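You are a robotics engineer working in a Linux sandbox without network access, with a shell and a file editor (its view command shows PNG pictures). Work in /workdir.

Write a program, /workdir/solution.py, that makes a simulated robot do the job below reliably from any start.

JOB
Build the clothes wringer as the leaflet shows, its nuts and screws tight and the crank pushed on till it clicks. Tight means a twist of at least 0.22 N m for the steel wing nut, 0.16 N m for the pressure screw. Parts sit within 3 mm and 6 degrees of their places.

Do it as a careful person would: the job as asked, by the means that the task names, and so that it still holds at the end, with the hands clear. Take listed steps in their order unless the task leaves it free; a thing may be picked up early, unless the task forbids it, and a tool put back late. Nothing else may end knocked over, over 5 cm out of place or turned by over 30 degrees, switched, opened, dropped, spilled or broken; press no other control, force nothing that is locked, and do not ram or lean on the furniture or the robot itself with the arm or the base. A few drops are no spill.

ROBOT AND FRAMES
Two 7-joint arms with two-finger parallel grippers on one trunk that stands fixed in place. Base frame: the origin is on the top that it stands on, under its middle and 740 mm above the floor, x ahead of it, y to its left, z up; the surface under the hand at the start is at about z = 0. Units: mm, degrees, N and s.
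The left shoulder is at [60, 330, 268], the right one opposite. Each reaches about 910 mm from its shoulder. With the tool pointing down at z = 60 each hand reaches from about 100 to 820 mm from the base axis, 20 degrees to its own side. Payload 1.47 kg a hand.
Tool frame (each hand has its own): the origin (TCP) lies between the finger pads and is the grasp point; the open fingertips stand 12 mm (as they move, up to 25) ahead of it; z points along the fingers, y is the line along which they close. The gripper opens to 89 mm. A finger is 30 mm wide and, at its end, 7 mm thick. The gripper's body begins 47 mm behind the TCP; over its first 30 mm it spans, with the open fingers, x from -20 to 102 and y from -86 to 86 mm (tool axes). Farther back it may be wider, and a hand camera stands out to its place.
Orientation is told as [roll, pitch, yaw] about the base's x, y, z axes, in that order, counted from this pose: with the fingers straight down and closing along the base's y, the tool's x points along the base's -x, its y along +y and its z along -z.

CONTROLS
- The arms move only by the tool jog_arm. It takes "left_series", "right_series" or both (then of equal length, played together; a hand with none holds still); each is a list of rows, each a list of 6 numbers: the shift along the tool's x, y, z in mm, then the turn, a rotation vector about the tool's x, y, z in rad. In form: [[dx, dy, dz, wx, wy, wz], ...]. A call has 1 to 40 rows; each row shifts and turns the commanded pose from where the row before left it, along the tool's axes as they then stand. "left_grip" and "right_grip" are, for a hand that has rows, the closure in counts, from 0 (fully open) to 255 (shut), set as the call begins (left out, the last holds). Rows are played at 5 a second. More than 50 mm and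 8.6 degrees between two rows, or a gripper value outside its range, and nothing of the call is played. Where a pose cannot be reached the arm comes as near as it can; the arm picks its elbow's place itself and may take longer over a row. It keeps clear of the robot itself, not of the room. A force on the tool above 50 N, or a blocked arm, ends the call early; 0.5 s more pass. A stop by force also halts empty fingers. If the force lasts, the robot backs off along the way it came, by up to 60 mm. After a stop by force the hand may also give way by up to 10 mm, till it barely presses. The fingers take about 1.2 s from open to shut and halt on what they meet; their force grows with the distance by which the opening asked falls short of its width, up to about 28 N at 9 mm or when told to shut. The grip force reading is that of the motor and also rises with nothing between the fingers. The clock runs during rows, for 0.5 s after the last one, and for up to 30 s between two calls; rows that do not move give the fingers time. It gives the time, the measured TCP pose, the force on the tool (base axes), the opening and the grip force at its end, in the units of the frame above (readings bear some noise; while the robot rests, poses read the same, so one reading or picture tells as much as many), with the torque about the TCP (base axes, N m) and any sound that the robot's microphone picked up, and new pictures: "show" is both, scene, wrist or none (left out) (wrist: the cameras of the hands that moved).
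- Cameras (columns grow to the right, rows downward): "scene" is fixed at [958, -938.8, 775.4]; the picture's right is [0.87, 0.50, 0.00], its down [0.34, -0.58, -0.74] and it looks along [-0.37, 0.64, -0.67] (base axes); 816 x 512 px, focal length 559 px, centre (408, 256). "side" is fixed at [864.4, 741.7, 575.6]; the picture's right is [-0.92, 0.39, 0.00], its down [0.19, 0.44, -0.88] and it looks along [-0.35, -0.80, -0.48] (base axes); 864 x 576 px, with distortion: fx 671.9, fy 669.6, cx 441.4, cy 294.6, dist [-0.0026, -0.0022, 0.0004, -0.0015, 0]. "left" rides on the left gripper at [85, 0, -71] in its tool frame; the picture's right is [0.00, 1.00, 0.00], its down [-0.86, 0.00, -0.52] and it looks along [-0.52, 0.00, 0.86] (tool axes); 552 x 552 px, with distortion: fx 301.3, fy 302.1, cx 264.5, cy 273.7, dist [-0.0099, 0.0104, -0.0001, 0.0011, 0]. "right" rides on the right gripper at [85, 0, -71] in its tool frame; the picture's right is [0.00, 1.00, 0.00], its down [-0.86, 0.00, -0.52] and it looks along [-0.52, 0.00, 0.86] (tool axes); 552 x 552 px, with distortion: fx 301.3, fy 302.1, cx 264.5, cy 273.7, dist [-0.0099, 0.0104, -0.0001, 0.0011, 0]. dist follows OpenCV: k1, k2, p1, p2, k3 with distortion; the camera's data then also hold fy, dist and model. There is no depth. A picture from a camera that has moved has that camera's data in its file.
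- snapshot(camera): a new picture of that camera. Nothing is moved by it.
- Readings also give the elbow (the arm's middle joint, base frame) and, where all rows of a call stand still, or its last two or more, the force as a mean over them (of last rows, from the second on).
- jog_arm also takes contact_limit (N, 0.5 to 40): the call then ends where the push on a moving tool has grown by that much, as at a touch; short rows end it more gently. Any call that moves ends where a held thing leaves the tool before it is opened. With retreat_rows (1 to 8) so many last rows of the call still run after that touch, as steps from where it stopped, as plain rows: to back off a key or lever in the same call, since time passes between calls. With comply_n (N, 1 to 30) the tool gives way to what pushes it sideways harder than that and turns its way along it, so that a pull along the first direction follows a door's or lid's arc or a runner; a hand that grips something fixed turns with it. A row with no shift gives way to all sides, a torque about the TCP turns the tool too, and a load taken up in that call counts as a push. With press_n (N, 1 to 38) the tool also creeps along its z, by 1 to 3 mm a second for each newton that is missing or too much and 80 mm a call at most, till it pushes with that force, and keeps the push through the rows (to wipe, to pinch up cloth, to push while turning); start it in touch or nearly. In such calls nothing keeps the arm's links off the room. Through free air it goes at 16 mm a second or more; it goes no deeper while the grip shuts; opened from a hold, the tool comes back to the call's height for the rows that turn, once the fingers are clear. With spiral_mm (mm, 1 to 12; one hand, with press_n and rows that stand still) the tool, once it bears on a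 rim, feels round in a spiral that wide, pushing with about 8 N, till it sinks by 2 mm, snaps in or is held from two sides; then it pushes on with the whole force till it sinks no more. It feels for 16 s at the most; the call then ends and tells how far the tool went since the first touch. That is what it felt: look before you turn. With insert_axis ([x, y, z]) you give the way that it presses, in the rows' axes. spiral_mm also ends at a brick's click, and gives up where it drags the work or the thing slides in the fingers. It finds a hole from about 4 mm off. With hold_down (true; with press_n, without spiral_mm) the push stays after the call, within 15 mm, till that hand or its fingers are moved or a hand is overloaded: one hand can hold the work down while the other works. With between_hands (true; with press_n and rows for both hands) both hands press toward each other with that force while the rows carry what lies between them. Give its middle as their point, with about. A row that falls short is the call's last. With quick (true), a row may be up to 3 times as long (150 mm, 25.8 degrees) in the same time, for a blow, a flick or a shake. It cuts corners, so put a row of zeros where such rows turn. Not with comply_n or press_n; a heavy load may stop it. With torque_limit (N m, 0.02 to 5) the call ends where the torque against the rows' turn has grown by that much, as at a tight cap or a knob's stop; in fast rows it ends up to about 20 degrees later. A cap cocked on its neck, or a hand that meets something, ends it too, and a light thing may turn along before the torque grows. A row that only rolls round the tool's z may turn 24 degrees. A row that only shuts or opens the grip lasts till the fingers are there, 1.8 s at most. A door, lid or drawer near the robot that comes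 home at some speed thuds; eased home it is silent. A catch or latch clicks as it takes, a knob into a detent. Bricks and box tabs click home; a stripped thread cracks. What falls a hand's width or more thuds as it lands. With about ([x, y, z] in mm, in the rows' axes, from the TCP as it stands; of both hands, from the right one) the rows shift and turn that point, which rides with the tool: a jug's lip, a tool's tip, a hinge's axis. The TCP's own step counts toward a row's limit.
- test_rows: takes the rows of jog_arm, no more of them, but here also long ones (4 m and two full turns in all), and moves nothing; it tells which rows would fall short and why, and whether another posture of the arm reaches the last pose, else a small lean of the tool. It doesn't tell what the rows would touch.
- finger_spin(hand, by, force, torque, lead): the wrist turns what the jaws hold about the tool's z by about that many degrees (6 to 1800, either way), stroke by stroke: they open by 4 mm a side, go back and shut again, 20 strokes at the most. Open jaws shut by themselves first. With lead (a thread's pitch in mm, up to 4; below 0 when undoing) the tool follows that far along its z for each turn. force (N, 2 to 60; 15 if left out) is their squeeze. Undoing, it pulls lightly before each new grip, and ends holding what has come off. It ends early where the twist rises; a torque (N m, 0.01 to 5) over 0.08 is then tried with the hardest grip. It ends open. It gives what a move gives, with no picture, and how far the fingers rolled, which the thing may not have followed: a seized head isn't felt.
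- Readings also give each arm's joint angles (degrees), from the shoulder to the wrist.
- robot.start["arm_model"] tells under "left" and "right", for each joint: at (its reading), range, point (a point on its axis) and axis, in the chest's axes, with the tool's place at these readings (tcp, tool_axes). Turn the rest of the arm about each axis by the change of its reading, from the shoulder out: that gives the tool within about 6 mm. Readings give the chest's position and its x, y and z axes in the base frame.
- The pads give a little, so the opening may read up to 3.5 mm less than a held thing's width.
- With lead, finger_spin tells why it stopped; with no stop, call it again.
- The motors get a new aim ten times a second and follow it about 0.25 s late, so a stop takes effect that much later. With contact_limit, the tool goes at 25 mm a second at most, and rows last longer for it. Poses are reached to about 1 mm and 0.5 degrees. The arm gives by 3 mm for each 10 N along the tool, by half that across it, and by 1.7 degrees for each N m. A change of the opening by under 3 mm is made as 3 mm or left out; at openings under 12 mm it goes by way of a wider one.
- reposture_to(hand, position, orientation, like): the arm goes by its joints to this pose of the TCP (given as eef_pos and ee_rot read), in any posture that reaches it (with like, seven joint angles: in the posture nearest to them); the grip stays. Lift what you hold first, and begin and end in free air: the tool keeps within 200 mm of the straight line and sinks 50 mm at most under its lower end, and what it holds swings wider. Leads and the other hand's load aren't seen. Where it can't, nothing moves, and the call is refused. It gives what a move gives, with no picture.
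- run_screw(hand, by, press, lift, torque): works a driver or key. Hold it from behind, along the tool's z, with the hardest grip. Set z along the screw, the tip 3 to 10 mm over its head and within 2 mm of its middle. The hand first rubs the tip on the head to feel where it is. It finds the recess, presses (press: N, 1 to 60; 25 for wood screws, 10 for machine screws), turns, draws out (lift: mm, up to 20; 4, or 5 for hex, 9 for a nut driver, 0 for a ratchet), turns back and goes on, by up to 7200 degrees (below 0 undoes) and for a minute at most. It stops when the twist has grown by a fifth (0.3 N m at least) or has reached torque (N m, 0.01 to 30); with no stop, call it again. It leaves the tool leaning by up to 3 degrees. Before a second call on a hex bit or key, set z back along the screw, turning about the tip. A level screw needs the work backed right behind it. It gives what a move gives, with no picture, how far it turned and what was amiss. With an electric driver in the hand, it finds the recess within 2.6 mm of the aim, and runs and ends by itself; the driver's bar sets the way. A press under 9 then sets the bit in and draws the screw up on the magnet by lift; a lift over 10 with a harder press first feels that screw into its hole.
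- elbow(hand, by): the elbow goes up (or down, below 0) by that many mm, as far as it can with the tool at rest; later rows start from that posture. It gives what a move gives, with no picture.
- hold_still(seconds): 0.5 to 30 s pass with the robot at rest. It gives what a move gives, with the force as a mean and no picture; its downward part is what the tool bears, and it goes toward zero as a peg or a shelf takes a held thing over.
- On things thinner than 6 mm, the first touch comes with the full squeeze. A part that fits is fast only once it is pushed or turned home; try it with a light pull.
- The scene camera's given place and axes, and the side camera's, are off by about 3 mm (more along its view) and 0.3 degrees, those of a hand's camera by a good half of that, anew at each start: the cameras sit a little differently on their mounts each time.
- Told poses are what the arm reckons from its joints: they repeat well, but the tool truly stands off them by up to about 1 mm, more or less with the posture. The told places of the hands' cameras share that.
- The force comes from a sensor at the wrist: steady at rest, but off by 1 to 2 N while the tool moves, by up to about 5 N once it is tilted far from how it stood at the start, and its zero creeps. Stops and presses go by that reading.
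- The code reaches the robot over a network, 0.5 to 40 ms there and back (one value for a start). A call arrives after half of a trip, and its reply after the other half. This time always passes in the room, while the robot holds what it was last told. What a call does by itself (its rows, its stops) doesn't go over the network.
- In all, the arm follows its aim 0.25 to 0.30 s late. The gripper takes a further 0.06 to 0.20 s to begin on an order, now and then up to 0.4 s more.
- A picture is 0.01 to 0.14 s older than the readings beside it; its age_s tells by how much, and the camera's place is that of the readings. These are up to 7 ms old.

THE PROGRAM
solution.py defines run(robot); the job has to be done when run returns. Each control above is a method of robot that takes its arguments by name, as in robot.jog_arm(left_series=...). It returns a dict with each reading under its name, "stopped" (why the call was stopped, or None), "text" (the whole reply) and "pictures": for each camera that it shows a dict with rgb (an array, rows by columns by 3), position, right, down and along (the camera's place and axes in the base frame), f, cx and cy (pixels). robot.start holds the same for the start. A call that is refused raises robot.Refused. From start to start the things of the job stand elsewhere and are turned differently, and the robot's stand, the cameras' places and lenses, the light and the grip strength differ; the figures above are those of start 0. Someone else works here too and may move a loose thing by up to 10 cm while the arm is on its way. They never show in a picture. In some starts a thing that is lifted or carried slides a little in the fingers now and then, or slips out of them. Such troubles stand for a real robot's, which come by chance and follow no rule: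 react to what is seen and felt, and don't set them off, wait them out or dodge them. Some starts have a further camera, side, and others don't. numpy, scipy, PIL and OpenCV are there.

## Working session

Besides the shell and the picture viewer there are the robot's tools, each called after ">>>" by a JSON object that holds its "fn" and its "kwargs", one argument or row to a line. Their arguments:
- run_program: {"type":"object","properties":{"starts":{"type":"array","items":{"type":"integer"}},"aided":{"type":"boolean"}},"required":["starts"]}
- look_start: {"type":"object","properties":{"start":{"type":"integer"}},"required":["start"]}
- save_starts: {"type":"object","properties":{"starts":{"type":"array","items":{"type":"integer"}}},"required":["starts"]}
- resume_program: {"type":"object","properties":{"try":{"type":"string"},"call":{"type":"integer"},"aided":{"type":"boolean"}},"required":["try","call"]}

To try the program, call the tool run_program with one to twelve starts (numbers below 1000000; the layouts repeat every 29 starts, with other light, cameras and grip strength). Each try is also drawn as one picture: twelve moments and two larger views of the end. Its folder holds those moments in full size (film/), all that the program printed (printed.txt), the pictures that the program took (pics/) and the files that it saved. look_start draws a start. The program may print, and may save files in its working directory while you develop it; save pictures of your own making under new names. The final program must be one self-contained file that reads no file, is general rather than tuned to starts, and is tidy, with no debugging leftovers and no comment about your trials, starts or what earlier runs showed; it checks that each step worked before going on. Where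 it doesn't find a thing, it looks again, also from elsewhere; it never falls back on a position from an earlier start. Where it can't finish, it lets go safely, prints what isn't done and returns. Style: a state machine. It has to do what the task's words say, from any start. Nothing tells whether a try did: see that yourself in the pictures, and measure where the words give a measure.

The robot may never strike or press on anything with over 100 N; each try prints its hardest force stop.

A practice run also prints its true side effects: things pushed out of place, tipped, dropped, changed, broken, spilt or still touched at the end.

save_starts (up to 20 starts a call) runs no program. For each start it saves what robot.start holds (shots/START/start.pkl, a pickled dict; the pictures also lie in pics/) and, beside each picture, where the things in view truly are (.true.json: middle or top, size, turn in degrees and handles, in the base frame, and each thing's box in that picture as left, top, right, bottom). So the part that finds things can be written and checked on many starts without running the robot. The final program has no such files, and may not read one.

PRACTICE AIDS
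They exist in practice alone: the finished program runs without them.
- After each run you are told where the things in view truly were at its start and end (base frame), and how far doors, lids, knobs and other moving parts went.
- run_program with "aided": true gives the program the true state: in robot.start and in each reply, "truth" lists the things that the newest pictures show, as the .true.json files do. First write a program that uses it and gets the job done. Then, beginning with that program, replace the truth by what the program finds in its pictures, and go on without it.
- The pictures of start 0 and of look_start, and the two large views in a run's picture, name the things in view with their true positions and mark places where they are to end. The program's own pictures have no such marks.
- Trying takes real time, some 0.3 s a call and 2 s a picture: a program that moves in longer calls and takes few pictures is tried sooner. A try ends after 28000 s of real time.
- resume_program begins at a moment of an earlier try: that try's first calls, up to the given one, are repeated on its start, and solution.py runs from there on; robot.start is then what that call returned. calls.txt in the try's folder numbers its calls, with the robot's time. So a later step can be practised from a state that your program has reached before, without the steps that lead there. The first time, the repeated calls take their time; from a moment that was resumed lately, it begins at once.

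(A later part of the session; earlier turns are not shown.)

```bash
cd /workdir/dev; cat p70_job.py
```

```text
# ---------------------------------------------------------------- the job

PATIENCE = 11


class Job:
    """The state machine. Each state is a method that returns the next state."""

    def __init__(self, robot):
        self.robot, readings = robot, dict(robot.start)
        self.left, self.right = self.arms = [Arm(robot, side, readings) for side in ('left', 'right')]
        self.bench, self.frame_known, self.todo = None, False, list(STEPS)
        self.step = self.thing = self.plan = self.site = self.way = self.last_seen = None
        self.ways_out, self.setbacks, self.searches, self.carries = [], 0, 0, 0
        self.placed = self.clicked = self.righted = False

    @property
    def arm(self):
        return self.plan.arm

    def run(self):
        state = self.wake
        while state:
            try:
                state = state()
            except (Setback, self.robot.Refused) as trouble:
                print(f'Setback: {trouble}')
                self.setbacks += 1
                state = self.recover if self.setbacks < PATIENCE + 3 else self.finish if state != self.finish else None
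        if self.todo:
            print('Not done:', ', '.join(step.name for step in self.todo))

    # ---- getting about

    def home(self, arm):
        return upright((400, -600, 380), 150) if arm is self.right else upright((600, 330, 380), 180)

    def park(self, arm):
        if gap(arm.pose, self.home(arm))[0] > 20:
            arm.travel(self.home(arm), self.bench.ceiling)

    def go(self, arm, goal, opening=None):
        """Takes a hand to a pose, with the other arm out of its way."""
        self.park(self.right if arm is self.left else self.left)
        arm.travel(goal, self.bench.ceiling, opening)

    def look_at(self, spot, distance, choice=0, thing=None):
        """A picture of a spot by the handiest arm: from above, or aslant from where most of a built-in thing shows.

        Further choices look from other sides.
        """
        options = []
        for arm, yaw in itertools.product(self.arms, range(0, 360, 45 if thing else 90)):
            tool = upright((0, 0, 0), yaw_of(self.bench.frame) + yaw, -10 if thing else 14)
            tool = shifted(tool, spot - apply(tool @ CAMERA, (0, -0.15 * distance, distance)))
            skin = apply(tool, hand_shape(89).skin)
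            tool = shifted(tool, Z * max(0.0, np.max(self.bench.ceiling(skin) - skin[:, 2])))
            if arm.chain.solve(tool) is not None:
                hidden = self.bench.hidden(thing, (tool @ CAMERA)[:3, 3]) if thing else 0
                options.append((strain(arm, tool) + gap(arm.pose, tool)[0] / 600 + 8 * hidden, arm, tool))
        if not options:
            raise Setback('no hand can look there')
        _, arm, tool = sorted(options, key=lambda option: option[0])[choice % len(options)]
        self.go(arm, tool, 89)
        return arm.look()

    # ---- looking round

    def wake(self):
        for arm in (self.right, self.left):
            arm.move(shifted(arm.aim, Z * (390 - arm.aim[2, 3])), pace=45)
        self.left.unwind(self.home(self.left))
        self.right.unwind(upright((480, -150, 350), 180, 6))
        return self.find_frame

    def find_frame(self):
        sort = KINDS['frame']
        if self.bench:
            self.park(self.left)
        for x, y in ((480, -150), (520, -40), (440, -280)):
            self.right.travel(upright((x, y, 350), 180, 6), lambda points: 280.0, 89)
            view = self.right.look()
            guesses = sweep(view, FRAME, np.eye(4), (470, y), 230, sort.period, 4)
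            where, likely = max((track(view, FRAME, guess, sort.doubt) for _, guess in guesses), key=lambda found: found[1])
            if likely > 0.55 * sort.usual:
                self.bench = self.bench or Bench()
                self.bench.set_frame(where if where[1, 0] > 0 else where @ flat(0, 0, 0, 180))
                return self.survey
        raise Setback('the frame is not to be seen')

    def tray_spot(self, side):
        return self.bench.frame[:3, 3] + ((60, side * 330, 0) if side else (165, 0, 0))

    def survey(self):
        """Each hand measures the frame from three sides, which also settles its camera, and looks over its trays."""
        bench, sightings = self.bench, []
        x, y, _ = bench.frame[:3, 3]
        for arm, side, trays in ((self.left, 1, (1,)), (self.right, -1, (0, -1))):
            views = []
            for yaw in (180 + side * 90, 180, 180 - side * 150):
                self.go(arm, upright((x, y + side * 85, 295), yaw, 10), 89)
                views.append(arm.look())
            arm.mount, frame = calibrate(views, bench.frame, bench.built())
            if arm is self.left:
                bench.set_frame(frame)
            else:
                arm.rebase(flat(*bench.frame[:3, 3], yaw_of(bench.frame)) @ inverse(flat(*frame[:3, 3], yaw_of(frame))))
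            for tray in trays if bench.missing() else ():
                spot = self.tray_spot(tray)
                self.go(arm, upright(spot + (-15, 0, 260 if tray else 240), 180, 14))
                view = arm.look()
                bench.add_tray(view, tray, spot[:2])
                sightings += bench.sightings(view, bench.missing(), spot[:2], 220)
        bench.take_in(sightings)
        self.frame_known = True
        return self.choose

    def search(self):
        """Looks for a part where it was seen last, then over the trays and the frame, each time from another side."""
        spots = [self.tray_spot(side) for side in (0, -1, 1)] + [self.bench.frame[:3, 3] - (110, 0, 0)]
        if self.last_seen is not None:
            spots.insert(0, self.last_seen * (1, 1, 0))
        turn, index = divmod(self.searches, len(spots))
        if turn == 2:
            print(f'No {self.step.kind} is to be found that can be taken.')
            return self.finish
        self.searches += 1
        view = self.look_at(spots[index], 330 if self.step.long else 260, turn)
        self.bench.review(view)
        self.bench.take_in(self.bench.sightings(view, self.bench.missing(), spots[index][:2], 190))
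        return self.choose

    # ---- taking a part

    def choose(self):
        self.thing, self.plan, self.way, self.placed = None, None, None, False
        if not self.todo or self.setbacks >= PATIENCE:
            return self.finish
        if not self.frame_known:
            return self.find_frame
        self.step = self.todo[0]
        loose = sorted(self.bench.loose(self.step.kind), key=lambda thing: -thing.pose[1, 3])
        # Mostly only the right arm reaches the far board's place, so the board on the left goes first.
        for things in (loose[:1], loose[1:]) if self.step.kind == 'board' else (loose,):
            found = make_plan(self.bench, self.arms, things, self.step)
            if found:
                self.thing, self.plan = found
                return self.approach
            found = make_detour(self.bench, self.arms, things, self.step)
            if found:
                self.step, self.thing, self.plan = found
                return self.approach
        for thing in loose:
            self.forget(thing)
        return self.search

    def forget(self, thing):
        """Gives up a part as it was known. If a single picture was all that spoke for it, it is doubted there."""
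        self.bench.things.remove(thing)
        if len(thing.views) == 1:
            self.bench.doubted.append(thing)
            self.searches = max(self.searches - 1, 0)
        if len(thing.views) != 1 or self.last_seen is None:
            self.last_seen, self.searches = thing.pose[:3, 3], 0

    def approach(self):
        """Comes down to the part in two stages and measures it at each."""
        arm, thing, plan = self.arm, self.thing, self.plan
        self.go(arm, hover(arm, thing.pose @ plan.grip.pose), plan.opening)
        likely = self.bench.measure(thing, arm.look())
        if likely < 0.55:
            raise Setback(f'the {thing.kind} is no longer where it was')
        if not self.bench.room_for(thing.pose @ plan.grip.pose, plan.opening, thing, 0.2):
            self.setbacks += 1
            return self.choose
        self.ways_out = [arm.aim]
        arm.move(thing.pose @ plan.grip.pose @ pose((0, 0, -28)), rest=1)
        near, least = arm.look(), max(0.45, (0.67 - 0.05 * self.setbacks) * likely * self.step.long)
        shown = likeness(near, thing.shape, thing.pose, self.bench.solids(thing)) is not None
        if shown and self.bench.measure(thing, near) < least:
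            raise Setback(f'the {thing.kind} is no longer where it was')
        return self.take

    def take(self):
        arm, thing, grip = self.arm, self.thing, self.plan.grip
        tool = thing.pose @ grip.pose
        near = tool @ pose((0, 0, -20))
        self.ways_out.append(arm.aim)
        self.bench.failed.append(tool)
        touched = arm.play(arm.way_to(near, 5) + arm.way_to(tool, 3.5, start=near), contact_limit=5)
        miss = (inverse(arm.pose) @ tool)[:3, 3] * (1, 0, 1)
        if touched and np.linalg.norm(miss) > 2.5:
            raise Setback(f'the fingers met something beside the {thing.kind}')
        arm.grip(grip.width - 11 if grip.width > 24 else 0)
        if not arm.holds(grip.width):
            raise Setback(f'the fingers shut to {arm.opening:.1f} mm on the {thing.kind}')
        self.bench.failed.pop()
        arm.load, thing.views, self.ways_out, self.carries = (thing.shape, pose(miss) @ inverse(grip.pose)), (), [], 0
        arm.move(shifted(arm.aim, Z * 32), pace=8, contact_limit=18)
        return self.carry

    # ---- putting it in

    def over(self, height):
        """The tool's pose that has the held part at a height on its way in."""
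        return self.site @ self.step.before(self.plan.goal, height) @ inverse(self.arm.load[1])

    def gauge(self, view):
        """Where a picture shows the held part; a large one may also have swung in the fingers."""
        (shape, held), into = self.arm.load, np.kron(np.eye(2), self.plan.grip.pose[:3, :3] ** 2)

        def fit(doubt):
            return track(view, shape, view.tool @ held, np.sqrt(into @ doubt ** 2), self.bench.wringer())

        where, likely = fit(spread(0.7, 0.4, 1.3, 0.3, 0.6, 0.2))
        if self.step.long or self.step.kind == 'crank':
            swung, swung_likely = fit(spread(2, 0.5, 4, 2, 5, 0.3))
            if swung_likely > max(likely + 0.1, 0.6 * KINDS[self.step.kind].usual):
                return swung
        return where

    def compare(self):
        """Measures the held part, and what it goes into, in one picture."""
        arm, view = self.arm, self.arm.look()
        held = (self.thing.shape, self.gauge(view))
        arm.load = (held[0], inverse(view.tool) @ held[1])
        if self.step.lasting:
            others = [held] + self.bench.built()
            self.site = refine([view], FRAME, self.site, self.site, spread(1, 1, 0.4, 0.1, 0.1, 0.2), others)
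            if (likeness(view, FRAME, self.site, others) or 1) < 0.28 * KINDS['frame'].usual:
                self.frame_known = False
                raise Setback('the frame is no longer where it was')
        if self.step.lasting and self.step.kind == 'screw':
            beam = self.site @ BEAM_SEAT
            beam = refine([view], SHAPES['beam'], beam, beam, spread(1, 1, 0.4, 0.1, 0.1, 0.2), [held], (4, 3, 2, 1.5))
            self.site = beam @ inverse(BEAM_SEAT)

    def carry(self):
        arm, step = self.arm, self.step
        self.site, self.way = self.bench.frame, None
        self.carries += 1
        outside = step.standoff(self.over(step.rims[0] + 4))
        aside = step.long and step.lasting and not step.aslant
        self.go(arm, shifted(outside, X * 65 + Z * max(0.0, 285 - outside[2, 3])) if aside else outside)
        self.compare()
        if aside:
            self.go(arm, step.standoff(self.over(step.rims[0] + 4)))
        self.ways_out = [arm.aim]
        arm.move(self.over(step.rims[0] + 6), pace=5, rest=3, contact_limit=8)
        self.compare()
        self.way = Way(arm, step, self.site, self.plan.goal)
        self.way.line_up(step.rims[0] + 2)
        return self.insert

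    def insert(self):
        step, way, release = self.step, self.way, self.plan.release
        bears = way.descend(release or (0 if step.aslant else -5))
        if bears and way.height > release + step.lands:
            return self.try_beside
        return self.thread if step.twist else self.let_go

    def try_beside(self):
        """The part has caught on something: unless it has slid in the fingers, it is tried a little aside."""
        way = self.way
        height = way.height
        way.step_aside()
        if way.hunt.tries > 9:
            raise Setback(f'the {self.step.name} does not go in')
        if way.hunt.tries % 3 == 2:
            view = self.arm.look()
            if np.any(np.greater(gap(self.gauge(view), view.tool @ self.arm.load[1]), (2.5, 2.5))):
                raise Setback(f'the {self.step.name} has slid in the fingers')
        way.line_up(height + 2)
        return self.insert

    def thread(self):
        """Gives a nut or screw its first turn under a light push, and tries with a light pull if it has taken."""
        way = self.way
        third = (self.arm.chain.winding(self.arm.aim) - 40) / 3
        for _ in range(3):
            way.turn(third, way.told - self.step.pitch / 3, 8)
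            way.trim()
        if way.holds_fast():
            return self.tighten
        way.turn(-3 * third, way.told, 8)
        way.go(way.told - 3.2)
        return self.try_beside

    def tighten(self):
        """Turns the wings half round at a time, and in small steps once they begin to resist."""
        arm, step, way, grip = self.arm, self.step, self.way, self.plan.grip
        height, snug = way.height, False
        arm.load, way.hold = None, inverse(grip.pose)
        for _ in range(70):
            if arm.chain.winding(arm.aim) < 45:
                way.turn(-180, height, 22.5, opening=46, rest=0)
                arm.grip(0)
                if arm.opening < grip.width / 2:
                    break
                height = max(height - step.pitch / 2, -1)
                way.feel()
                way.trim()
            if snug or way.turn(arm.chain.winding(arm.aim) - 40, height, 15, torque_limit=0.1):
                way.turn(2, height, 2)
            snug = way.torque[2] > 0.1
            if way.torque[2] > 1.5 * step.twist:
                return self.let_go
            way.trim()
        raise Setback(f'the {step.name} does not come tight')

    def grip_anew(self):
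        """Feels for the wings of a nut or screw that was lost hold of on its thread."""
        arm, way, grip = self.arm, self.way, self.plan.grip
        self.way, way.hold = None, inverse(grip.pose)
        self.ways_out = [way.tool(45)]
        self.go(arm, way.tool(45), 30)
        arm.move(way.tool(np.clip(way.lowest, 0, 8)), pace=4, contact_limit=5)
        arm.grip(0)
        if not arm.holds(grip.width):
            raise Setback(f'the {self.step.name} is not on its thread')
        arm.load, self.way = (self.thing.shape, way.hold), way
        way.feel()
        if way.holds_fast():
            return self.tighten
        raise Setback(f'the {self.step.name} is loose')

    def let_go(self):
        arm, thing = self.arm, self.thing
        thing.pose = arm.pose @ self.way.hold @ inverse(self.step.axes(self.plan.goal))
        arm.grip(parting_opening(self.plan.grip))
        arm.load, self.way, self.placed = None, None, self.step.lasting
        away = self.step.standoff(arm.aim)
        arm.move(away if self.step.aslant else shifted(away, Z * 20), pace=10, rest=1)
        self.ways_out = []
        if not self.step.lasting:
            thing.pose = self.site @ self.plan.goal
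            return self.choose
        return self.check

    def prop(self, end, x, z, opening):
        """The pose in which the fingertips bear on the frame's end with their corners."""
        lean = rot(Y, end * 30) @ rot(Z, 90 + end * 90) @ DOWN
        return self.site @ pose((x, 0, z) - lean @ (-15.5, 0, fingertip(opening)), lean)

    def press_crank(self):
        """The right hand backs the far post while the left one pushes the crank's hub home."""
        hub = (inverse(self.site) @ self.thing.pose)[0, 3] + 6.3
        self.go(self.right, self.prop(-1, -152, 104, 30), 30)
        self.left.travel(self.prop(1, hub + 12, 110, 0), self.bench.ceiling, 0)
        vice = Vice(self.arms, self.site)
        self.right.line(self.prop(-1, -126, 104, 30), pace=1.5, contact_limit=3)
        self.left.line(self.prop(1, 165, 110, 0), pace=1.5, contact_limit=3)
        vice.shift(0 * vice.OUTWARD)
        for _ in range(28):
            if not vice.clicked and vice.push < 44:
                vice.add(5)
        for _ in range(10):
            if vice.push > 5:
                vice.add(-9)
        for _ in range(2):
            vice.shift(10 * vice.OUTWARD)
        self.clicked, self.righted = vice.clicked, False
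        self.park(self.right)
        return self.check

    def hang_crank(self):
        """Shuts the left hand loosely about the handle, so that the crank comes to hang straight down."""
        tool = self.site @ upright((208, 0, 34 + fingertip(24)), 180)
        self.go(self.left, shifted(tool, Z * 120), 76)
        touched = self.left.line(tool, pace=5, contact_limit=5)
        for opening in () if touched else (23, 45):
            self.left.grip(opening)
        self.left.move(shifted(tool, Z * 120), pace=15)
        self.righted = not touched
        return self.check

    def seat(self):
        """Where the part should now be, in the frame's axes."""
        goal, left = self.plan.goal, inverse(self.site) @ self.thing.pose
        if self.thing.kind == 'board':
            return flat(0, np.sign(goal[1, 3]) * 53, 78, 0)
        if self.thing.kind == 'crank':
            return crank_at(CRANK_HOME if self.clicked else CRANK_ON)
        return flat(*goal[:3, 3], yaw_of(left)) if self.step.twist else goal

    def inspect(self, seat):
        """Where the part is seen about its seat, and how clearly; if need be, it is looked at from three sides."""
        thing, sort, looks = self.thing, KINDS[self.thing.kind], []
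        doubts = [np.where(sort.doubt < 1e-3, sort.doubt, doubt)
                  for doubt in (spread(1, 1, 1.5, 1.5, 1.5, 1), spread(2.5, 2.5, 10, 5, 4, 2))]
        if thing.kind == 'crank':
            doubts = [spread(2, 0.8, 0.8, 8, 2.5, 2.5), spread(4, 1.5, 1.5, 14, 6, 6)]
        thing.pose = seat
        for choice in range(3):
            view = self.look_at(seat[:3, 3], 230, choice, thing)
            seated, astray = (track(view, thing.shape, seat, doubt, self.bench.wringer()) for doubt in doubts)
            if seated[1] > max(0.7 * sort.usual, astray[1] - 0.3 * sort.usual):
                return seated[0], seated[1] / sort.usual
            looks += [(seated[0], seated[1] / sort.usual), (astray[0], astray[1] / sort.usual - 0.3)]
        return max(looks, key=lambda look: look[1])

    def check(self):
        """Looks whether the part sits in its place. One that is seen beside it is taken, or pressed, again."""
        thing, seat = self.thing, self.seat()
        thing.pose, likely = self.inspect(self.site @ seat)
        if likely < 0.5:
            self.placed = False
            raise Setback(f'the {self.step.name} is not to be seen in its place')
        distance, angle = gap(thing.pose, self.site @ seat)
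        if thing.kind == 'crank':
            mend = self.hang_crank if angle > 3 and not self.righted else None if self.clicked else self.press_crank
        else:
            astray = (distance > 5 or angle > 12) and not self.step.twist and self.setbacks < PATIENCE - 3
            mend = self.choose if astray and make_plan(self.bench, self.arms, [thing], self.step) else None
        if mend:
            self.setbacks += 1
            return mend if self.setbacks < PATIENCE else self.finish
        thing.seat = seat
        self.bench.set_frame(self.bench.frame)
        self.todo.pop(0)
        self.setbacks, self.searches, self.last_seen, self.bench.doubted, self.bench.failed = 0, 0, None, [], []
        return self.choose

    # ---- trouble, and the end

    def recover(self):
        """Backs out; then tries again with the part in hand, lays it back, or looks for it anew."""
        if not self.plan:
            return self.choose
        if self.placed:
            for arm in self.arms:
                arm.line(arm.aim @ pose((0, 0, -25)), pace=5, contact_limit=10)
            return self.check
        arm, step, way = self.arm, self.step, self.way
        arm.play([], rest=3)
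        if arm.load and not arm.holds(self.plan.grip.width):
            self.thing.pose, arm.load = arm.pose @ arm.load[1], None
        if not arm.load:
            arm.grip(parting_opening(self.plan.grip) if way else self.plan.opening)
        elif way:
            way.feel()
            if step.twist and way.height < step.lands and way.holds_fast():
                return self.tighten
            arm.line(way.tool(max(way.told, step.rims[0] + 6)), pace=3, contact_limit=10)
        while self.ways_out:
            arm.move(self.ways_out.pop(), pace=10)
        if not arm.load and way and step.twist:
            return self.grip_anew
        if not arm.load and way and step.lasting:
            self.way, self.placed = None, True
            return self.check
        if not arm.load:
            self.forget(self.thing)
            self.thing = self.plan = self.way = None
            return self.search
        if step.lasting and (not self.frame_known or self.carries >= 3 or self.setbacks >= PATIENCE):
            self.bench.failed.append(self.thing.pose @ self.plan.grip.pose)
            self.plan.goal, self.plan.release = inverse(self.bench.frame) @ self.thing.pose, 0.0
            self.step, self.frame_known = laying_down(step, self.plan.goal), False
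        return self.carry

    def finish(self):
        """Sets down what is still held, and takes both hands clear."""
        for arm in self.arms:
            if arm.load:
                arm.line(shifted(arm.aim, -Z * arm.aim[2, 3]), pace=5, contact_limit=4)
                arm.grip(parting_opening(self.plan.grip))
                arm.load = None
                arm.line(shifted(arm.aim, Z * 50), pace=10)
        for arm in self.arms if self.bench else ():
            self.park(arm)
        return None


def run(robot):
    Job(robot).run()
```

```bash
cd /workdir/dev; cat t53.py; cat lib.py; cat show.py; cat tail.py; cat build.py; cat st.py
```

```text
from lib import *
from st import *
import re
for run in sorted(glob.glob('/workdir/runs/01[69]_start*')):
    run=os.path.basename(run); L=open(f'/workdir/runs/{run}/log.txt').read()
    n=int(re.findall(r'\[(\d+) t=\d+ r=\d+\] choose',L)[0]); j=state(run,n)
    nos=sorted(int(f[-8:-4]) for f in glob.glob(f'/workdir/runs/{run}/v*.pkl') if int(f[-8:-4])<=n)
    out=[]
    for k,no in enumerate(nos):
        d=pickle.load(open(f'/workdir/runs/{run}/v{no:04d}.pkl','rb')); a=getattr(j,d['side'])
        v=View(d['pic'],d['opening'],a.mount,a.shift)
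        if k in (1,2,3,5,6,7): out.append(round(likeness(v,FRAME,j.bench.frame) or 0,2))
    s=[1,1,1,57.3,57.3,57.3]
    print(run[4:].ljust(8),'L',(untwist(j.left.mount)*s).round(1),'R',(untwist(j.right.mount)*s).round(1),'sh',(apply(j.right.shift,j.bench.frame[:3,3])-j.bench.frame[:3,3]).round(1),round(yaw_of(j.right.shift),1),out,re.search(r'frame err (\[.*?\])',L)[1], 'fz',round(j.bench.frame[2,3],1))
import glob,pickle,time,os
for _f in sorted(glob.glob('/workdir/dev/p[0-9][0-9]_*.py')): exec(compile(open(_f).read(),_f,'exec'))
from tools import montage
def mk(shot,mount=np.eye(4)): return View(shot['pic'],shot['read'][shot['cam']+'_grip_width'],mount,np.eye(4))
def draw(v,items,scale=2,margin=None,others=()):
    im=cv2.resize(v.rgb.clip(0,255).astype(np.uint8),None,fx=scale,fy=scale,interpolation=cv2.INTER_CUBIC); al=[]
    for k,(sh,T) in enumerate(items):
        P,_=v.edges(sh,T,others); uv=v.project(apply(T,P)); al.append(uv)
        for u in uv: cv2.circle(im,tuple(((u+.5)*scale*8-4).round().astype(int)),8,[(255,0,255),(0,255,255),(255,255,0)][k%3],-1,cv2.LINE_AA,3)
    al=np.vstack(al) if al else []
    if len(al) and margin is not None:
        a=np.maximum((al.min(0)-margin)*scale,0).astype(int); b=((al.max(0)+margin)*scale).astype(int); im=im[a[1]:b[1],a[0]:b[0]]
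    return im
np.set_printoptions(precision=2,suppress=True,linewidth=160)
def view(run,no):
    d=pickle.load(open(f'/workdir/runs/{run}/v{no:04d}.pkl','rb')); return View(d['pic'],d['opening'],d['mount'],d.get('shift',np.eye(4)))
def fits(run): return pickle.load(open(f'/workdir/runs/{run}/fits.pkl','rb'))
def shown(run,no,scale=2,margin=None,plain=False):
    v=view(run,no); im=cv2.resize(v.rgb.clip(0,255).astype(np.uint8),None,fx=scale,fy=scale,interpolation=cv2.INTER_CUBIC); al=[]
    for k,f in enumerate([f for f in fits(run) if f['no']==no and f['kind'] in SHAPES]):
        P,_=v.edges(SHAPES[f['kind']],f['where'],[(SHAPES[a],b) for a,b in f['others'] if a in SHAPES]); uv=v.project(apply(f['where'],P))
        if f['kind']!='frame' or not al: al.append(uv)
        if not plain:
          for u in uv: cv2.circle(im,tuple(((u+.5)*scale*8-4).round().astype(int)),8,[(255,0,255),(0,255,255),(255,255,0)][k%3],-1,cv2.LINE_AA,3)
    al=np.vstack(al) if al else []
    if len(al) and margin is not None:
        a=np.maximum((al.min(0)-margin)*scale,0).astype(int); b=((al.max(0)+margin)*scale).astype(int); im=im[a[1]:b[1],a[0]:b[0]]
    cv2.putText(im,f'{run[4:]} {no}',(3,14),0,.5,(255,255,0),1)
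    return im
from lib import *
import argparse
a=argparse.ArgumentParser(); a.add_argument('items',nargs='+'); a.add_argument('-s',type=float,default=1); a.add_argument('-m',type=float); a.add_argument('-c',type=int,default=3); a.add_argument('-p',action='store_true'); a=a.parse_args()
ims=[]
for it in a.items:
    r,ns=it.split(':')
    for n in ns.split(','): ims.append(shown(r,int(n),a.s,a.m,a.p))
montage(ims,a.c,'/workdir/pics/m.png')


# ======== dev hooks
import pickle, os, glob, time, traceback
np.set_printoptions(precision=2, suppress=True, linewidth=170)
DEV = dict(calls=0, shots=[], n=0, last=None)
class _Robot:
    def __init__(s, r): s._r = r; s.start = r.start; s.Refused = r.Refused
    def __getattr__(s, k):
        f = getattr(s._r, k)
        def g(**a):
            DEV['calls'] += 1
            rep = f(**a)
            if k != 'snapshot':
                extra = [l for l in rep['text'].split('\n') if not l.startswith(('t:', 'left_', 'right_', 'chest', 'left joints', 'right joints')) and l.strip()]
                if any('leant' in e for e in extra): print('   joints', rep['left_joint angles'], rep['right_joint angles'])
                if k == 'elbow': print('   elbow', a, '->', rep[a['hand'] + '_elbow'])
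                if extra or (rep['stopped'] and 'asked' not in rep['stopped']): print('   #%d' % DEV['calls'], k, (rep['stopped'] or '').replace("the force on the tool changed by as much as was asked; the commanded pose now lies on the row's line, as far along as the tool got", 'CONTACT'), [e[:200] for e in extra if rep['stopped'] is None or rep['stopped'] not in e])
                DEV['t'] = rep['t']; DEV['rep'] = rep
                if rep['t'] > globals().get('T_MAX', 1e9): raise SystemError('dev time cap')
            if rep.get('truth'): DEV['truth'] = rep['truth']; DEV['truth_no'] = DEV['calls']
            return rep
        return g
_look = Arm.look
def _lk(s):
    pic = s.robot.snapshot(camera=s.side)['pictures'][s.side]
    v = View(pic, s.opening, s.mount, s.shift); v.no = DEV['calls']; v.side = s.side; v.file = os.path.abspath('v%04d.pkl' % v.no)
    pickle.dump(dict(pic=pic, opening=s.opening, mount=s.mount, shift=s.shift, side=s.side, state=DEV.get('state'), truth=DEV.get('truth') if DEV.get('truth_no') == v.no else None), open('v%04d.pkl' % v.no, 'wb'))
    return v
Arm.look = _lk
def _name(shape): return next((k for k, v in SHAPES.items() if v is shape), '?')
_refine = refine
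def refine(views, shape, where, prior, doubt, others=(), *a, **k):
    out = _refine(views, shape, where, prior, doubt, others, *a, **k)
    if not DEV.get('quiet'):
        v = views[-1]
        DEV.setdefault('fits', []).append(dict(no=v.no, kind=_name(shape), where=out, prior=prior, doubt=doubt, others=[(_name(a), b) for a, b in others], state=DEV.get('state')))
        print('    fit v%d %s d' % (v.no, _name(shape)), untwist(inverse(prior) @ out) * [1, 1, 1, 57.3, 57.3, 57.3], 'like %.2f' % (likeness(v, shape, out, others) or -1))
    return out
def _quiet(f):
    def g(*a, **k):
        q = DEV.get('quiet'); DEV['quiet'] = True
        try: return f(*a, **k)
        finally: DEV['quiet'] = q
    return g
_ti = Bench.take_in
def _take_in(s, sightings):
    before = list(s.things); _ti(s, sightings)
    print('    took in', [(t.kind, round(l, 2), t.pose[:3, 3].round().tolist()) for l, t in sightings if t in s.things and t not in before], 'missing', s.missing())
Bench.take_in = _take_in
_insp = Job.inspect
def _inspect(s, seat):
    w, l = _insp(s, seat); print('    INSPECT', s.step.name, 'like %.2f' % l, untwist(inverse(seat) @ w) * [1, 1, 1, 57.3, 57.3, 57.3]); return w, l
Job.inspect = _inspect
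_vs = Vice.shift
def _vshift(s, shifts):
    _vs(s, shifts); print('    vice', np.round(shifts, 1).tolist(), s.forces.round(1).tolist(), [apply(a.pose, (-15.5, 0, fingertip(a.opening))).round(1).tolist() for a in s.arms])
Vice.shift = _vshift
Bench.sightings = _quiet(Bench.sightings); Bench.review = _quiet(Bench.review)
_travel = Arm.travel
def _tr(s, goal, *a, **k):
    _travel(s, goal, *a, **k); DEV.setdefault('elbow', []).append((DEV['calls'], s.side, s.read('elbow'))); DEV.setdefault('lag', []).append((DEV['calls'], s.side, untwist(inverse(goal) @ s.pose) * [1, 1, 1, 57.3, 57.3, 57.3], bool(s.load)))
Arm.travel = _tr
_play = Way.play
def _wp(s, poses, opening=None, rest=2, **limit):
    out = _play(s, poses, opening, rest, **limit)
    print('     %s t%.0f h %.1f/%.1f' % ('STOP' if out else '    ', DEV.get('t', 0), s.height, s.told), 'off', s.offset.round(1), 'want', s.wanted.round(1), 'F', s.force.round(1), 'T', s.torque, ('spin %.0f w %.1f' % (s.spin, s.arm.opening)) if s.spin else '')
    return out
Way.play = _wp
_NM = {'drip pan': 'pan', 'brass bearing': 'bearing', 'saddle block': 'saddle', 'coil spring': 'spring', 'pressure bar': 'bar', 'top beam': 'beam', 'steel wing nut': 'nut', 'pressure screw': 'screw', 'feed board': 'board', 'wringer frame': 'frame'}
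def _truth(job):
    if DEV.get('truth') and job.thing:
        c = [t for t in DEV['truth'] if _NM.get(t['name'], t['name']) == job.thing.kind]
        if c:
            t = min(c, key=lambda t: np.linalg.norm(np.array(t['centre']) - job.thing.pose[:3, 3]))
            f = [t for t in DEV['truth'] if t['name'] == 'wringer frame']
            print('    TRUTH', job.thing.kind, 'in frame', apply(inverse(job.bench.frame), t['centre']).round(1), 'yaw', t.get('yaw'), 'tilt', t.get('tilt'), 'minus mine', (t['centre'] - job.thing.pose[:3, 3]).round(1), 'frame err', f and (f[0]['centre'] - job.bench.frame[:3, 3])[:2].round(1), round(yaw_of(job.bench.frame), 1))
def _dump(job):
    def enc(v):
        if isinstance(v, (Plan, Way)): return (type(v).__name__, v.arm.side, {k: x for k, x in vars(v).items() if k != 'arm'})
        return v
    d = dict(job={k: enc(v) for k, v in vars(job).items() if k not in ('robot', 'arms', 'left', 'right', 'todo')}, todo=[s.name for s in job.todo],
             arms={a.side: dict(aim=a.aim, mount=a.mount, shift=a.shift, load=a.load and (_name(a.load[0]), a.load[1]), told_opening=a.told_opening) for a in job.arms},
             readings={k: v for k, v in job.left.readings.items() if k not in ('pictures', 'truth')}, calls=DEV['calls'])
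    return d
class _U(pickle.Unpickler):
    def find_class(s, m, n): return globals()[n] if n in ('Bench', 'Thing', 'Grip', 'Plan', 'Step') else super().find_class(m, n)
def _plain(o):
    if isinstance(o, View): return {'__view': getattr(o, 'file', None)}
    if type(o).__name__ in ('Bench', 'Thing', 'Grip', 'Step', 'Hunt'):
        if id(o) not in _plain.m: _plain.m[id(o)] = {'__cls': type(o).__name__}; _plain.m[id(o)].update({k: _plain(v) for k, v in vars(o).items()})
        return _plain.m[id(o)]
    if isinstance(o, dict): return {k: _plain(v) for k, v in o.items()}
    if isinstance(o, (list, tuple)): return type(o)(_plain(v) for v in o)
    return o
def _view(f):
    d = pickle.load(open(f, 'rb')); v = View(d['pic'], d['opening'], d['mount'], d['shift']); v.file = f; v.no = int(f[-8:-4]); return v
def _unplain(o):
    if isinstance(o, dict) and '__view' in o: return _view(os.path.join(os.path.dirname(RESUME), os.path.basename(o['__view'])) if not os.path.exists(o['__view']) else o['__view'])
    if isinstance(o, dict) and '__cls' in o:
        if id(o) not in _unplain.m:
            x = object.__new__(globals()[o['__cls']]); _unplain.m[id(o)] = x
            vars(x).update({k: _unplain(v) for k, v in o.items() if k != '__cls'})
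        return _unplain.m[id(o)]
    if isinstance(o, dict): return {k: _unplain(v) for k, v in o.items()}
    if isinstance(o, (list, tuple)): return type(o)(_unplain(v) for v in o)
    return o
def _wrap(name):
    f = getattr(Job, name)
    def g(s):
        DEV['state'] = (name, s.todo[0].name if s.todo else None)
        _plain.m = {}
        pickle.dump(dict(_plain(_dump(s)), state=name), open('s%04d.pkl' % DEV['calls'], 'wb'))
        pickle.dump(DEV.get('fits', []), open('fits.pkl', 'wb'))
        print('[%d t=%.0f r=%.0f] %s: %s' % (DEV['calls'], DEV.get('t', 0), time.time() - DEV['t0'], name, DEV['state'][1]),
              (s.plan.arm.side, s.plan.grip.pose[:3, 3], round(s.plan.grip.cost, 1), s.plan.opening, s.plan.release, s.step.lasting, round(tilt_of(s.plan.goal))) if name == 'approach' else (s.arm.opening, s.arm.wrench) if name == 'carry' else '')
        if STOP and (name, DEV['state'][1]) == STOP: return None
        out = f(s)
        if name in ('check', 'approach'): _truth(s)
        return out
    g.__name__ = name
    setattr(Job, name, g)
for _n in STATES: _wrap(_n) if hasattr(Job, _n) else None
def run(robot):
    import contextlib
    with open('log.txt', 'w', buffering=1) as log, contextlib.redirect_stdout(log): _run(robot)
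    print(open('log.txt').read().strip().split('\n')[-1])
def _run(robot):
    DEV['t0'] = time.time()
    r = _Robot(robot); first = None
    if RESUME:
        _unplain.m = {}; raw = pickle.load(open(RESUME, 'rb')); d = _unplain(raw)
        r.start = {**d['readings'], **robot.start}; DEV['calls'] = d['calls']
    job = Job(r)
    if RESUME:
        for k, v in d['job'].items():
            if isinstance(v, tuple) and v and isinstance(v[0], str) and v[0] in ('Plan', 'Way'):
                o = object.__new__(globals()[v[0]]); vars(o).update(v[2], arm=getattr(job, v[1])); v = o
            setattr(job, k, v)
        job.todo = [s for s in STEPS if s.name in d['todo']]
        if job.step and job.step.lasting and job.todo and job.step.name == job.todo[0].name: job.step = job.todo[0]
        if job.way: job.way.step = job.step
        for a in job.arms:
            vars(a).update(d['arms'][a.side]); a.load = a.load and (SHAPES[a.load[0]], a.load[1])
        Job.wake = lambda s: getattr(s, FIRST or d['state'])
    try:
        if 'EXTRA' in globals(): EXTRA(job)
        job.run()
    except Exception:
        traceback.print_exc(file=__import__('sys').stdout)
    pickle.dump(DEV.get('fits', []), open('fits.pkl', 'wb'))
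    pickle.dump(DEV.get('lag', []), open('lag.pkl', 'wb')); pickle.dump(DEV.get('elbow', []), open('elbow.pkl', 'wb'))
    print('END', DEV.get('state'), 'calls', DEV['calls'], 't', DEV.get('t'), 'real', round(time.time() - DEV['t0']))
import sys,glob,argparse
a=argparse.ArgumentParser(); a.add_argument('--resume'); a.add_argument('--stop'); a.add_argument('--first'); a.add_argument('--extra'); a.add_argument('--skip',type=int,default=0); a.add_argument('--final',action='store_true'); a=a.parse_args()
src='\n\n'.join(open(f).read().strip('\n')+'\n' for f in sorted(glob.glob('/workdir/dev/p[0-9][0-9]_*.py')))
if not a.final:
    res=None
    if a.resume: r,c=a.resume.split(':'); res=f'/workdir/runs/{r}/s{int(c):04d}.pkl'; open(res)
    src+=f"\nRESUME={res!r}; STOP={tuple(a.stop.split(':')) if a.stop else None!r}; FIRST={a.first!r}; SKIP={a.skip}\n"
    src+="STATES='wake find_frame survey choose search approach take carry insert try_beside thread tighten let_go grip_anew hang_crank press_crank check recover finish give_up put_down'.split()\n"
    if a.extra: src+='\n'+open('/workdir/dev/'+a.extra).read()
    src+=open('/workdir/dev/tail.py').read()
compile(src,'solution.py','exec'); open('/workdir/solution.py','w').write(src); print(len(src.split('\n')),'lines')
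from lib import *
def _unplain(o,m):
    if isinstance(o, dict) and '__view' in o: return view(m['run'],int(o['__view'][-8:-4])) if os.path.exists(f"/workdir/runs/{m['run']}/v{o['__view'][-8:-4]}.pkl") else None
    if isinstance(o, dict) and '__cls' in o:
        if id(o) not in m:
            x = object.__new__(globals()[o['__cls']]); m[id(o)] = x
            vars(x).update({k: _unplain(v,m) for k, v in o.items() if k != '__cls'})
        return m[id(o)]
    if isinstance(o, dict): return {k: _unplain(v,m) for k, v in o.items()}
    if isinstance(o, (list, tuple)): return type(o)(_unplain(v,m) for v in o)
    return o
def state(run,n):
    raw=pickle.load(open(f'/workdir/runs/{run}/s{n:04d}.pkl','rb')); d=_unplain(raw,{'run':run})
    class R: start=d['readings']; Refused=KeyError
    job=Job(R)
    for k, v in d['job'].items():
        if isinstance(v, tuple) and v and isinstance(v[0], str) and v[0] in ('Plan', 'Way'):
            o = object.__new__(globals()[v[0]]); vars(o).update(v[2], arm=getattr(job, v[1])); v = o
        setattr(job, k, v)
    job.todo = [s for s in STEPS if s.name in d['todo']]
    for a in job.arms:
        vars(a).update(d['arms'][a.side]); a.load = a.load and (SHAPES[a.load[0]], a.load[1])
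    return job
```

```bash
cd /workdir/dev; cat fake.py; cat x2.py; cat x4.py; cat lg.sh; cat ed.py; cat fz.sh
```

```text
"""kinematic dry run with saved pictures only for exceptions in the code"""
import sys,os,pickle,numpy as np
s=int(sys.argv[1]); P=float((sys.argv+[1e-9])[2]); np.random.seed(int((sys.argv+[0,0])[3])); os.makedirs(f'/tmp/fake_start{s}',exist_ok=True); os.chdir(f'/tmp/fake_start{s}')
G={'__name__':'sol'}; exec(compile(open('/workdir/solution.py').read(),'solution.py','exec'),G); globals().update({k:v for k,v in G.items() if not k.startswith('__')})
d=pickle.load(open(f'/workdir/shots/{s}/start.pkl','rb'))
class R:
    class Refused(Exception): pass
    start=d
    def __init__(s): s.r={k:v for k,v in d.items() if k!='pictures'}; s.p={h:Arm(None,h,d).pose for h in('left','right')}; s.r['t']=0
    def out(s):
        for h,p in s.p.items(): s.r[h+'_eef_pos']=p[:3,3]; s.r[h+'_ee_rot']=Rotation.from_matrix(p[:3,:3]@DOWN).as_euler('xyz',degrees=True)
        st=G['DEV'].get('state',('',))[0]
        for h in s.p:
            s.r[h+'_ft_force']=np.array([0,0,-4.*(st=='thread')]); s.r[h+'_wrist_torque']=np.array([0,0,.5*(st=='tighten' and np.random.rand()<.15)]); s.r[h+'_elbow']=[0,0,900]
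        return dict(s.r,stopped=None,text='heard: snap' if st=='press_crank' and np.random.rand()<.2 else '')
    def jog_arm(s,**k):
        for h in s.p:
            for r in k.get(h+'_series',[]):
                a=np.degrees(np.linalg.norm(r[3:])); assert np.linalg.norm(r[:3])<=50 and (a<=8.6 or a<=24 and np.linalg.norm(r[:5])<1e-4),r
                s.p[h]=s.p[h]@twist(np.array(r)); s.r['t']+=.2
            if h+'_grip' in k:
                w=np.interp(-k[h+'_grip'],[-255,-245,-230,-210,-180,-150,-120,-90,-60,-30,0],(0,3.2,7.6,16,26,36.8,46.8,58,68,78.8,88.8))
                s.r[h+'_grip_width']=(w if G['DEV']['state'][0]!='take' else 0) or (JOB[0].plan.grip.width if G['DEV']['state'][0]!='press_crank' else 0)
        s.r['t']+=.5; o=s.out(); u=np.random.rand()/P
        if u<.3: o['stopped']='the arm was blocked'
        elif u<.6:
            o['stopped']='the held thing left the tool'
            for h in s.p:
                if h+'_series' in k: s.r[h+'_grip_width']=o[h+'_grip_width']=0.
        elif u<2 and 'contact_limit' in k: o['stopped']="the force changed by as much as was asked; on the row's line"
        elif u<2.1 and u>2: raise s.Refused('no')
        return o
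    def elbow(s,**k): return s.out()
    def reposture_to(s,hand,position,orientation,like): s.p[hand]=pose(position,Rotation.from_euler('xyz',orientation,degrees=True).as_matrix()@DOWN); return s.out()
    def snapshot(s,camera):
        c=s.p[camera]@CAMERA; return dict(pictures={camera:dict(d['pictures'][camera],position=c[:3,3],right=c[:3,0],down=c[:3,1],along=c[:3,2])})
JOB=[]
def ff(self):
    JOB.append(self); S=pickle.load(open(f'/workdir/runs/009_start{s}/shots.pkl','rb')); t=[t for t in S[0]['truth0'] if t['name']=='wringer frame'][0]
    F=flat(*t['centre'][:2],0,t['yaw']%180); b=self.bench=Bench(); b.set_frame(F); self.frame_known=True; sg=[]
    for i,c in ((2,(520,F[1,3]+330)),(3,(520,F[1,3]-330)),(4,(630,F[1,3]))):
        v=View(S[i]['pic'],88,np.eye(4),np.eye(4)); v.no=0; b.add_tray(v,{2:1,3:-1,4:0}[i],c); sg+=b.sightings(v,b.missing(),c,200)
    b.take_in(sg); orig=[(t.kind,t.pose) for t in b.things]
    def sight(_,view,kinds,*a): return [(1.,Thing(k,p,views=(view,))) for k,p in orig if k in kinds]
    G['Bench'].sightings=sight
    G['track']=lambda v,sh,g,*a:(g,1. if np.random.rand()>3*P else .1); G['_refine']=lambda v,sh,w,p,d,o=(),r=():w; G['likeness']=lambda *a:1.
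    return self.choose
G['Job'].find_frame=ff; G['Way'].holds_fast=lambda s:np.random.rand()>10*P;
G['run'](R())
import os
START = int(os.getcwd().split('start')[-1].split('_')[0]) if 'start' in os.getcwd() else 0
CR = 'bearing roller board crank'
SUB = {26: CR, 6: 'bearing roller crank', 4: CR, 8: 'bearing roller saddle spring', 10: 'beam nut', 15: 'beam screw', 2: 'beam nut',
       22: 'board', 14: 'board', 5: 'board', 23: 'board', 0: 'board', 9: 'board', 3: 'board', 1: 'board'}
T_MAX = 700
def EXTRA(job):
    job.todo = [s for s in STEPS if s.kind.split()[-1] in SUB.get(START, 'board').split()]
_choose = Job.choose
def _ch(s):
    if s.todo and s.todo[0].kind == 'board' and not any(t.kind == 'bar' and t.seat is not None for t in s.bench.things):
        have = [t.kind for t in s.bench.things if t.seat is not None]
        s.bench.things += [Thing(t.kind, s.bench.frame @ t.goals[0], t.goals[0]) for t in STEPS if t.kind in ('crank roller', 'bar', 'beam') and t.kind not in have]
    return _choose(s)
Job.choose = _ch
T_MAX = 2000
#!/bin/bash
# lg.sh RUN FROM TO [all]
awk -v a=$2 -v b=$3 '/^\[[0-9]+ t=/{n=substr($1,2)+0} n>=a && n<=b' /workdir/runs/$1/log.txt | grep -vE "CONTACT${4:+|^    fit}" | sed -E 's/ r=[0-9]+//; s/  +/ /g; s/want \[[^]]*\]//; s/np.float64//; s/array//g; s/\[ /[/g; s/ \]/]/g' | cut -c1-170
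def sub(f,a,b,n=1):
    s=open(f).read(); assert s.count(a)>=1,(f,a); assert n==0 or s.count(a)==n,(f,a,s.count(a)); open(f,'w').write(s.replace(a,b))
def between(f,a,b,new):
    s=open(f).read(); i=s.index(a); j=s.index(b,i) if b else len(s); open(f,'w').write(s[:i]+new+s[j:])
for seed in $*; do for s in 1 5; do (o=$(timeout 280 python fake.py $s 0.0${seed:0:1} $seed 2>&1 | tail -1; grep -A32 Traceback /tmp/fake_start$s/log.txt | tail -6; grep -c Setback /tmp/fake_start$s/log.txt; grep -o "\] [a-z_]*:" /tmp/fake_start$s/log.txt | sort | uniq -c | tr -d '\n]' | tr -s ' '); echo "$o" ) & done; wait; done
```

```bash
cd /workdir/dev; ./lg.sh 019_start18 0 32 | head -40; python t53.py 2>&1 | cut -c1-220
```

```text
[0 t=0] wake: drip pan 
[4 t=9] find_frame: drip pan 
 fit v6 frame d [-0.98 3.23 0.52 0.11 -0.02 -0.01] like 0.40
 fit v6 frame d [-28.41 1.67 0.65 0.08 0.01 0.07] like 0.41
 fit v6 frame d [1.24 -0.85 0.06 0.04 0. -0.6] like 0.07
 fit v6 frame d [16.16 0.63 0.05 -0.04 0.03 1.06] like 0.08
[6 t=10] survey: drip pan 
 elbow {'hand': 'left', 'by': 15.188610748098029} -> [223.0, 230.0, 496.0]
 fit v16 beam d [-0.22 -0.2 0.04 -0.01 -0.02 -0.03] like 1.02
 fit v16 board d [-0.38 -0.1 -0.01 -0.02 0. 0.23] like 0.90
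 fit v27 board d [0.27 -0.65 0.04 -0.04 0.01 0.01] like 0.69
 fit v16 bar d [-0.08 -0.24 -0.02 0.02 0.01 0.02] like 0.53
 fit v27 crank roller d [0.21 0.06 0.02 -0. 0.02 -0.02] like 0.55
 fit v27 plain roller d [-0.58 0.43 0.04 -0. 0.03 -0.25] like 0.72
 fit v16 pan d [-0.08 0.07 -0.02 -0.01 -0.01 -0.31] like 0.51
 fit v25 crank d [0.05 0.02 0.01 0. -0. 0.05] like 0.58
 fit v27 saddle d [-0.15 -0.05 -0. 0. -0.01 -0.3] like 0.56
 fit v27 saddle d [-0.15 0.34 0. 0. 0.01 0.18] like 0.48
 fit v27 bearing d [0.09 -0.3 -0.01 -0. 0.01 -1.32] like 0.44
 fit v27 bearing d [0.19 0.05 -0.01 -0. 0.01 0.35] like 0.46
 fit v25 screw d [-0.63 0.3 -0. -0.01 -0.03 0.86] like 0.47
 fit v25 screw d [0.06 0.05 -0.01 -0. -0. -0.23] like 0.47
 fit v27 nut d [-0.07 0.02 -0. -0. -0. -0.43] like 0.55
 fit v25 nut d [0.09 -0.11 -0. 0.01 0. -0.04] like 0.48
 fit v25 spring d [-0.09 -0. -0. 0. -0. 0.] like 0.54
 fit v25 spring d [0.14 0.01 0. 0. 0.01 0.] like 0.52
 took in [('beam', 0.99, [512.0, 145.0, 22.0]), ('board', 1.09, [514.0, 218.0, 20.0]), ('bar', 0.89, [509.0, 77.0, 20.0]), ('pan', 0.98, [506.0, 7.0, 14.0]), ('crank', 0.
[27 t=81] choose: drip pan 
[27 t=81] approach: drip pan ('right', ([22. , 0. , 25.58]), (1.0), 64.0, 0.0, True, 0)
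 fit v29 pan d [-0.11 -2.05 -0.82 -0.39 0.22 -1.77] like 0.64
 fit v29 pan d [0.24 -2.17 -2.36 0.19 -0.45 -1.24] like 0.63
 fit v29 pan d [-0.4 -0.11 -0.1 0.01 0. 0.2] like 0.59
 fit v31 pan d [-4.31 -1.59 1.39 0.13 -0.87 0.26] like 0.59
 fit v31 pan d [0.41 0.16 -0.76 -0.28 -0.02 -0.65] like 0.58
 fit v31 pan d [-0.41 -0.07 -0.08 0. 0.02 -0.13] like 0.57
 TRUTH pan in frame [202.3 -55.8 13.9] yaw 179.0 tilt 0 minus mine [0.9 0. 0.1] frame err [1.7 2.5] 92.6
[31 t=103] take: drip pan 
start0   L [0.2 0.9 2.1 0.  0.1 0. ] R [-0.9  1.3  0.6  0.   0.   0. ] sh [ 0.9 -0.2  0. ] 0.1 [0.52, 0.61, 0.52, 0.52, 0.57, 0.48] [-0.6 -0.2] fz 0.4
start1   L [0.2 0.5 0.5 0.2 0.  0. ] R [-1.2 -0.5 -0.5 -0.  -0.1 -0. ] sh [0.2 0.4 0. ] 0.2 [0.54, 0.62, 0.51, 0.56, 0.58, 0.51] [-0.1 -0.4] fz 0.3
start14  L [-0.7  0.4  4.   0.1 -0.   0. ] R [ 0.1  1.2 -0.7  0.1 -0.1 -0. ] sh [-0.3 -1.2  0.2] -0.3 [0.54, 0.61, 0.49, 0.49, 0.56, 0.49] [0.  0.2] fz 0.5
start2   L [ 1.3 -0.8 -0.9 -0.   0.  -0. ] R [ 0.1  0.6  0.6 -0.   0.1  0. ] sh [-1.   0.2 -0. ] -0.1 [0.47, 0.59, 0.47, 0.53, 0.58, 0.46] [0.7 0.7] fz 1.1
start23  L [ 0.4 -1.1  1.8 -0.1 -0.1 -0.1] R [ 0.8 -1.1 -0.2  0.2  0.1  0. ] sh [-0.2  0.5 -0.1] 0.2 [0.46, 0.59, 0.42, 0.46, 0.52, 0.4] [ 0.1 -0.3] fz 1.3
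start26  L [-1.4 -0.5 -2.3  0.2  0.1  0.1] R [ 1.6 -0.2 -0.5  0.1  0.1  0. ] sh [-0.2  1.1  0. ] -0.0 [0.36, 0.57, 0.25, 0.52, 0.57, 0.45] [ 1.6 -0.8] fz -0.2
start3   L [ 0.4  0.4 -0.3  0.1  0.1  0. ] R [ 0.9 -0.2 -1.9  0.1 -0.  -0. ] sh [-0.3  0.8  0.2] -0.1 [0.51, 0.54, 0.44, 0.52, 0.53, 0.46] [-0.1  0.2] fz -0.5
start4   L [-0.8  0.4 -1.7  0.1  0.   0. ] R [-0.6 -0.1  0.4  0.2 -0.1 -0. ] sh [-0.2 -0.2 -0. ] -0.2 [0.48, 0.59, 0.45, 0.54, 0.56, 0.43] [ 0.8 -0.7] fz 1.2
start5   L [-0.2 -0.3 -0.8  0.2  0.1  0. ] R [ 1.7 -0.6 -1.7 -0.1  0.  -0. ] sh [-0.8 -0.1  0.1] -0.3 [0.39, 0.45, 0.36, 0.51, 0.55, 0.52] [0.6 0.1] fz -1.0
start7   L [-0.7 -0.1  3.7  0.1 -0.   0. ] R [ 0.9  0.7 -2.   0.1 -0.1 -0.1] sh [ 0.4 -0.2  0.2] 0.1 [0.49, 0.6, 0.47, 0.5, 0.55, 0.44] [ 0.6 -1.3] fz -0.5
start8   L [ 0.2  0.4  3.5  0.1 -0.1 -0. ] R [ 0.1  1.  -0.5  0.  -0.  -0. ] sh [ 1.5 -0.7  0.1] -0.1 [0.53, 0.61, 0.48, 0.55, 0.57, 0.51] [-1.2 -0.1] fz -0.1
start9   L [0.5 0.5 0.6 0.1 0.1 0. ] R [0.  0.8 0.9 0.1 0.2 0.1] sh [ 0.8 -0.3 -0. ] 0.1 [0.53, 0.58, 0.49, 0.56, 0.57, 0.48] [-0.7 -0.4] fz 1.0
start11  L [-0.3 -0.3 -1.8  0.1  0.   0. ] R [-1.   1.2 -2.8  0.  -0.1 -0. ] sh [1.5 0.7 0.1] -0.1 [0.42, 0.49, 0.42, 0.53, 0.59, 0.51] [0.2 0.4] fz -0.0
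start12  L [-0.7  1.3  0.2 -0.1 -0.   0. ] R [-0.7 -1.2  2.9  0.1 -0.1 -0. ] sh [-0.1 -0.5 -0.1] 0.3 [0.43, 0.53, 0.46, 0.51, 0.59, 0.42] [0.2 0.4] fz -0.0
start13  L [-2.1  0.5 -0.3 -0.1 -0.1  0. ] R [ 1.1  0.8 -0.3  0.1 -0.  -0. ] sh [-0.1 -0.5  0. ] -0.4 [0.49, 0.62, 0.5, 0.54, 0.58, 0.5] [0.1 0.9] fz -0.0
start17  L [-1.2 -0.8 -1.7  0.1  0.   0. ] R [-0.3  1.3 -0.6  0.2 -0.1 -0. ] sh [0.5 1.2 0. ] -0.1 [0.49, 0.59, 0.45, 0.52, 0.57, 0.47] [-1.1 -0.1] fz -0.0
start18  L [ 0.1  0.7  1.5  0.1 -0.2 -0.1] R [ 0.3 -0.6  1.4  0.2 -0.1 -0. ] sh [-0.7 -1.4 -0. ] 0.2 [0.14, 0.11, 0.39, 0.39, 0.59, 0.23] [1.7 2.5] fz 0.0
start19  L [ 0.2 -0.5  0.3  0.  -0.  -0. ] R [0.4 0.3 1.3 0.1 0.  0. ] sh [ 0.   1.5 -0. ] 0.3 [0.49, 0.61, 0.48, 0.55, 0.61, 0.49] [-0.7 -0.3] fz 0.0
start20  L [-1.8  1.1 -1.8  0.  -0.   0. ] R [ 0.9 -1.   1.3  0.1  0.2  0. ] sh [-0.8 -0.3 -0.1] 0.4 [0.46, 0.57, 0.45, 0.43, 0.56, 0.35] [-0.1 -0.2] fz -0.1
start21  L [ 0.4  1.5 -1.4  0.   0.1  0. ] R [-0.3  1.5  1.1 -0.1 -0.2 -0.1] sh [-0.3 -1.2 -0.1] 0.0 [0.46, 0.57, 0.46, 0.55, 0.57, 0.53] [-0.   0.1] fz -0.1
start24  L [-0.7 -0.5 -0.7  0.1 -0.1 -0. ] R [ 1.3  0.9 -3.   0.1 -0.1 -0.1] sh [0.6 0.8 0.1] 0.1 [0.52, 0.55, 0.48, 0.52, 0.56, 0.52] [-1.  -0.5] fz -0.0
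start25  L [-0.5 -1.3 -1.3 -0.1  0.2  0.1] R [ 0.3 -0.3  0.2  0.   0.1  0. ] sh [ 0.4  1.1 -0. ] -0.0 [0.54, 0.59, 0.48, 0.55, 0.61, 0.51] [-0.8  0. ] fz -0.0
start27  L [-0.5 -1.1  0.1  0.1 -0.2 -0.1] R [-1.2 -0.7 -3.6 -0.1 -0.1 -0. ] sh [-0.7 -0.6  0.1] 0.0 [0.48, 0.56, 0.39, 0.55, 0.57, 0.44] [1.6 2.2] fz 0.0
start28  L [-0.1 -0.4 -0.1  0.2  0.1  0. ] R [-0.5  0.4  2.   0.2  0.1  0. ] sh [-1.6 -0.4 -0. ] 0.1 [0.52, 0.61, 0.49, 0.54, 0.56, 0.5] [-0.5  0.2] fz 0.0
```

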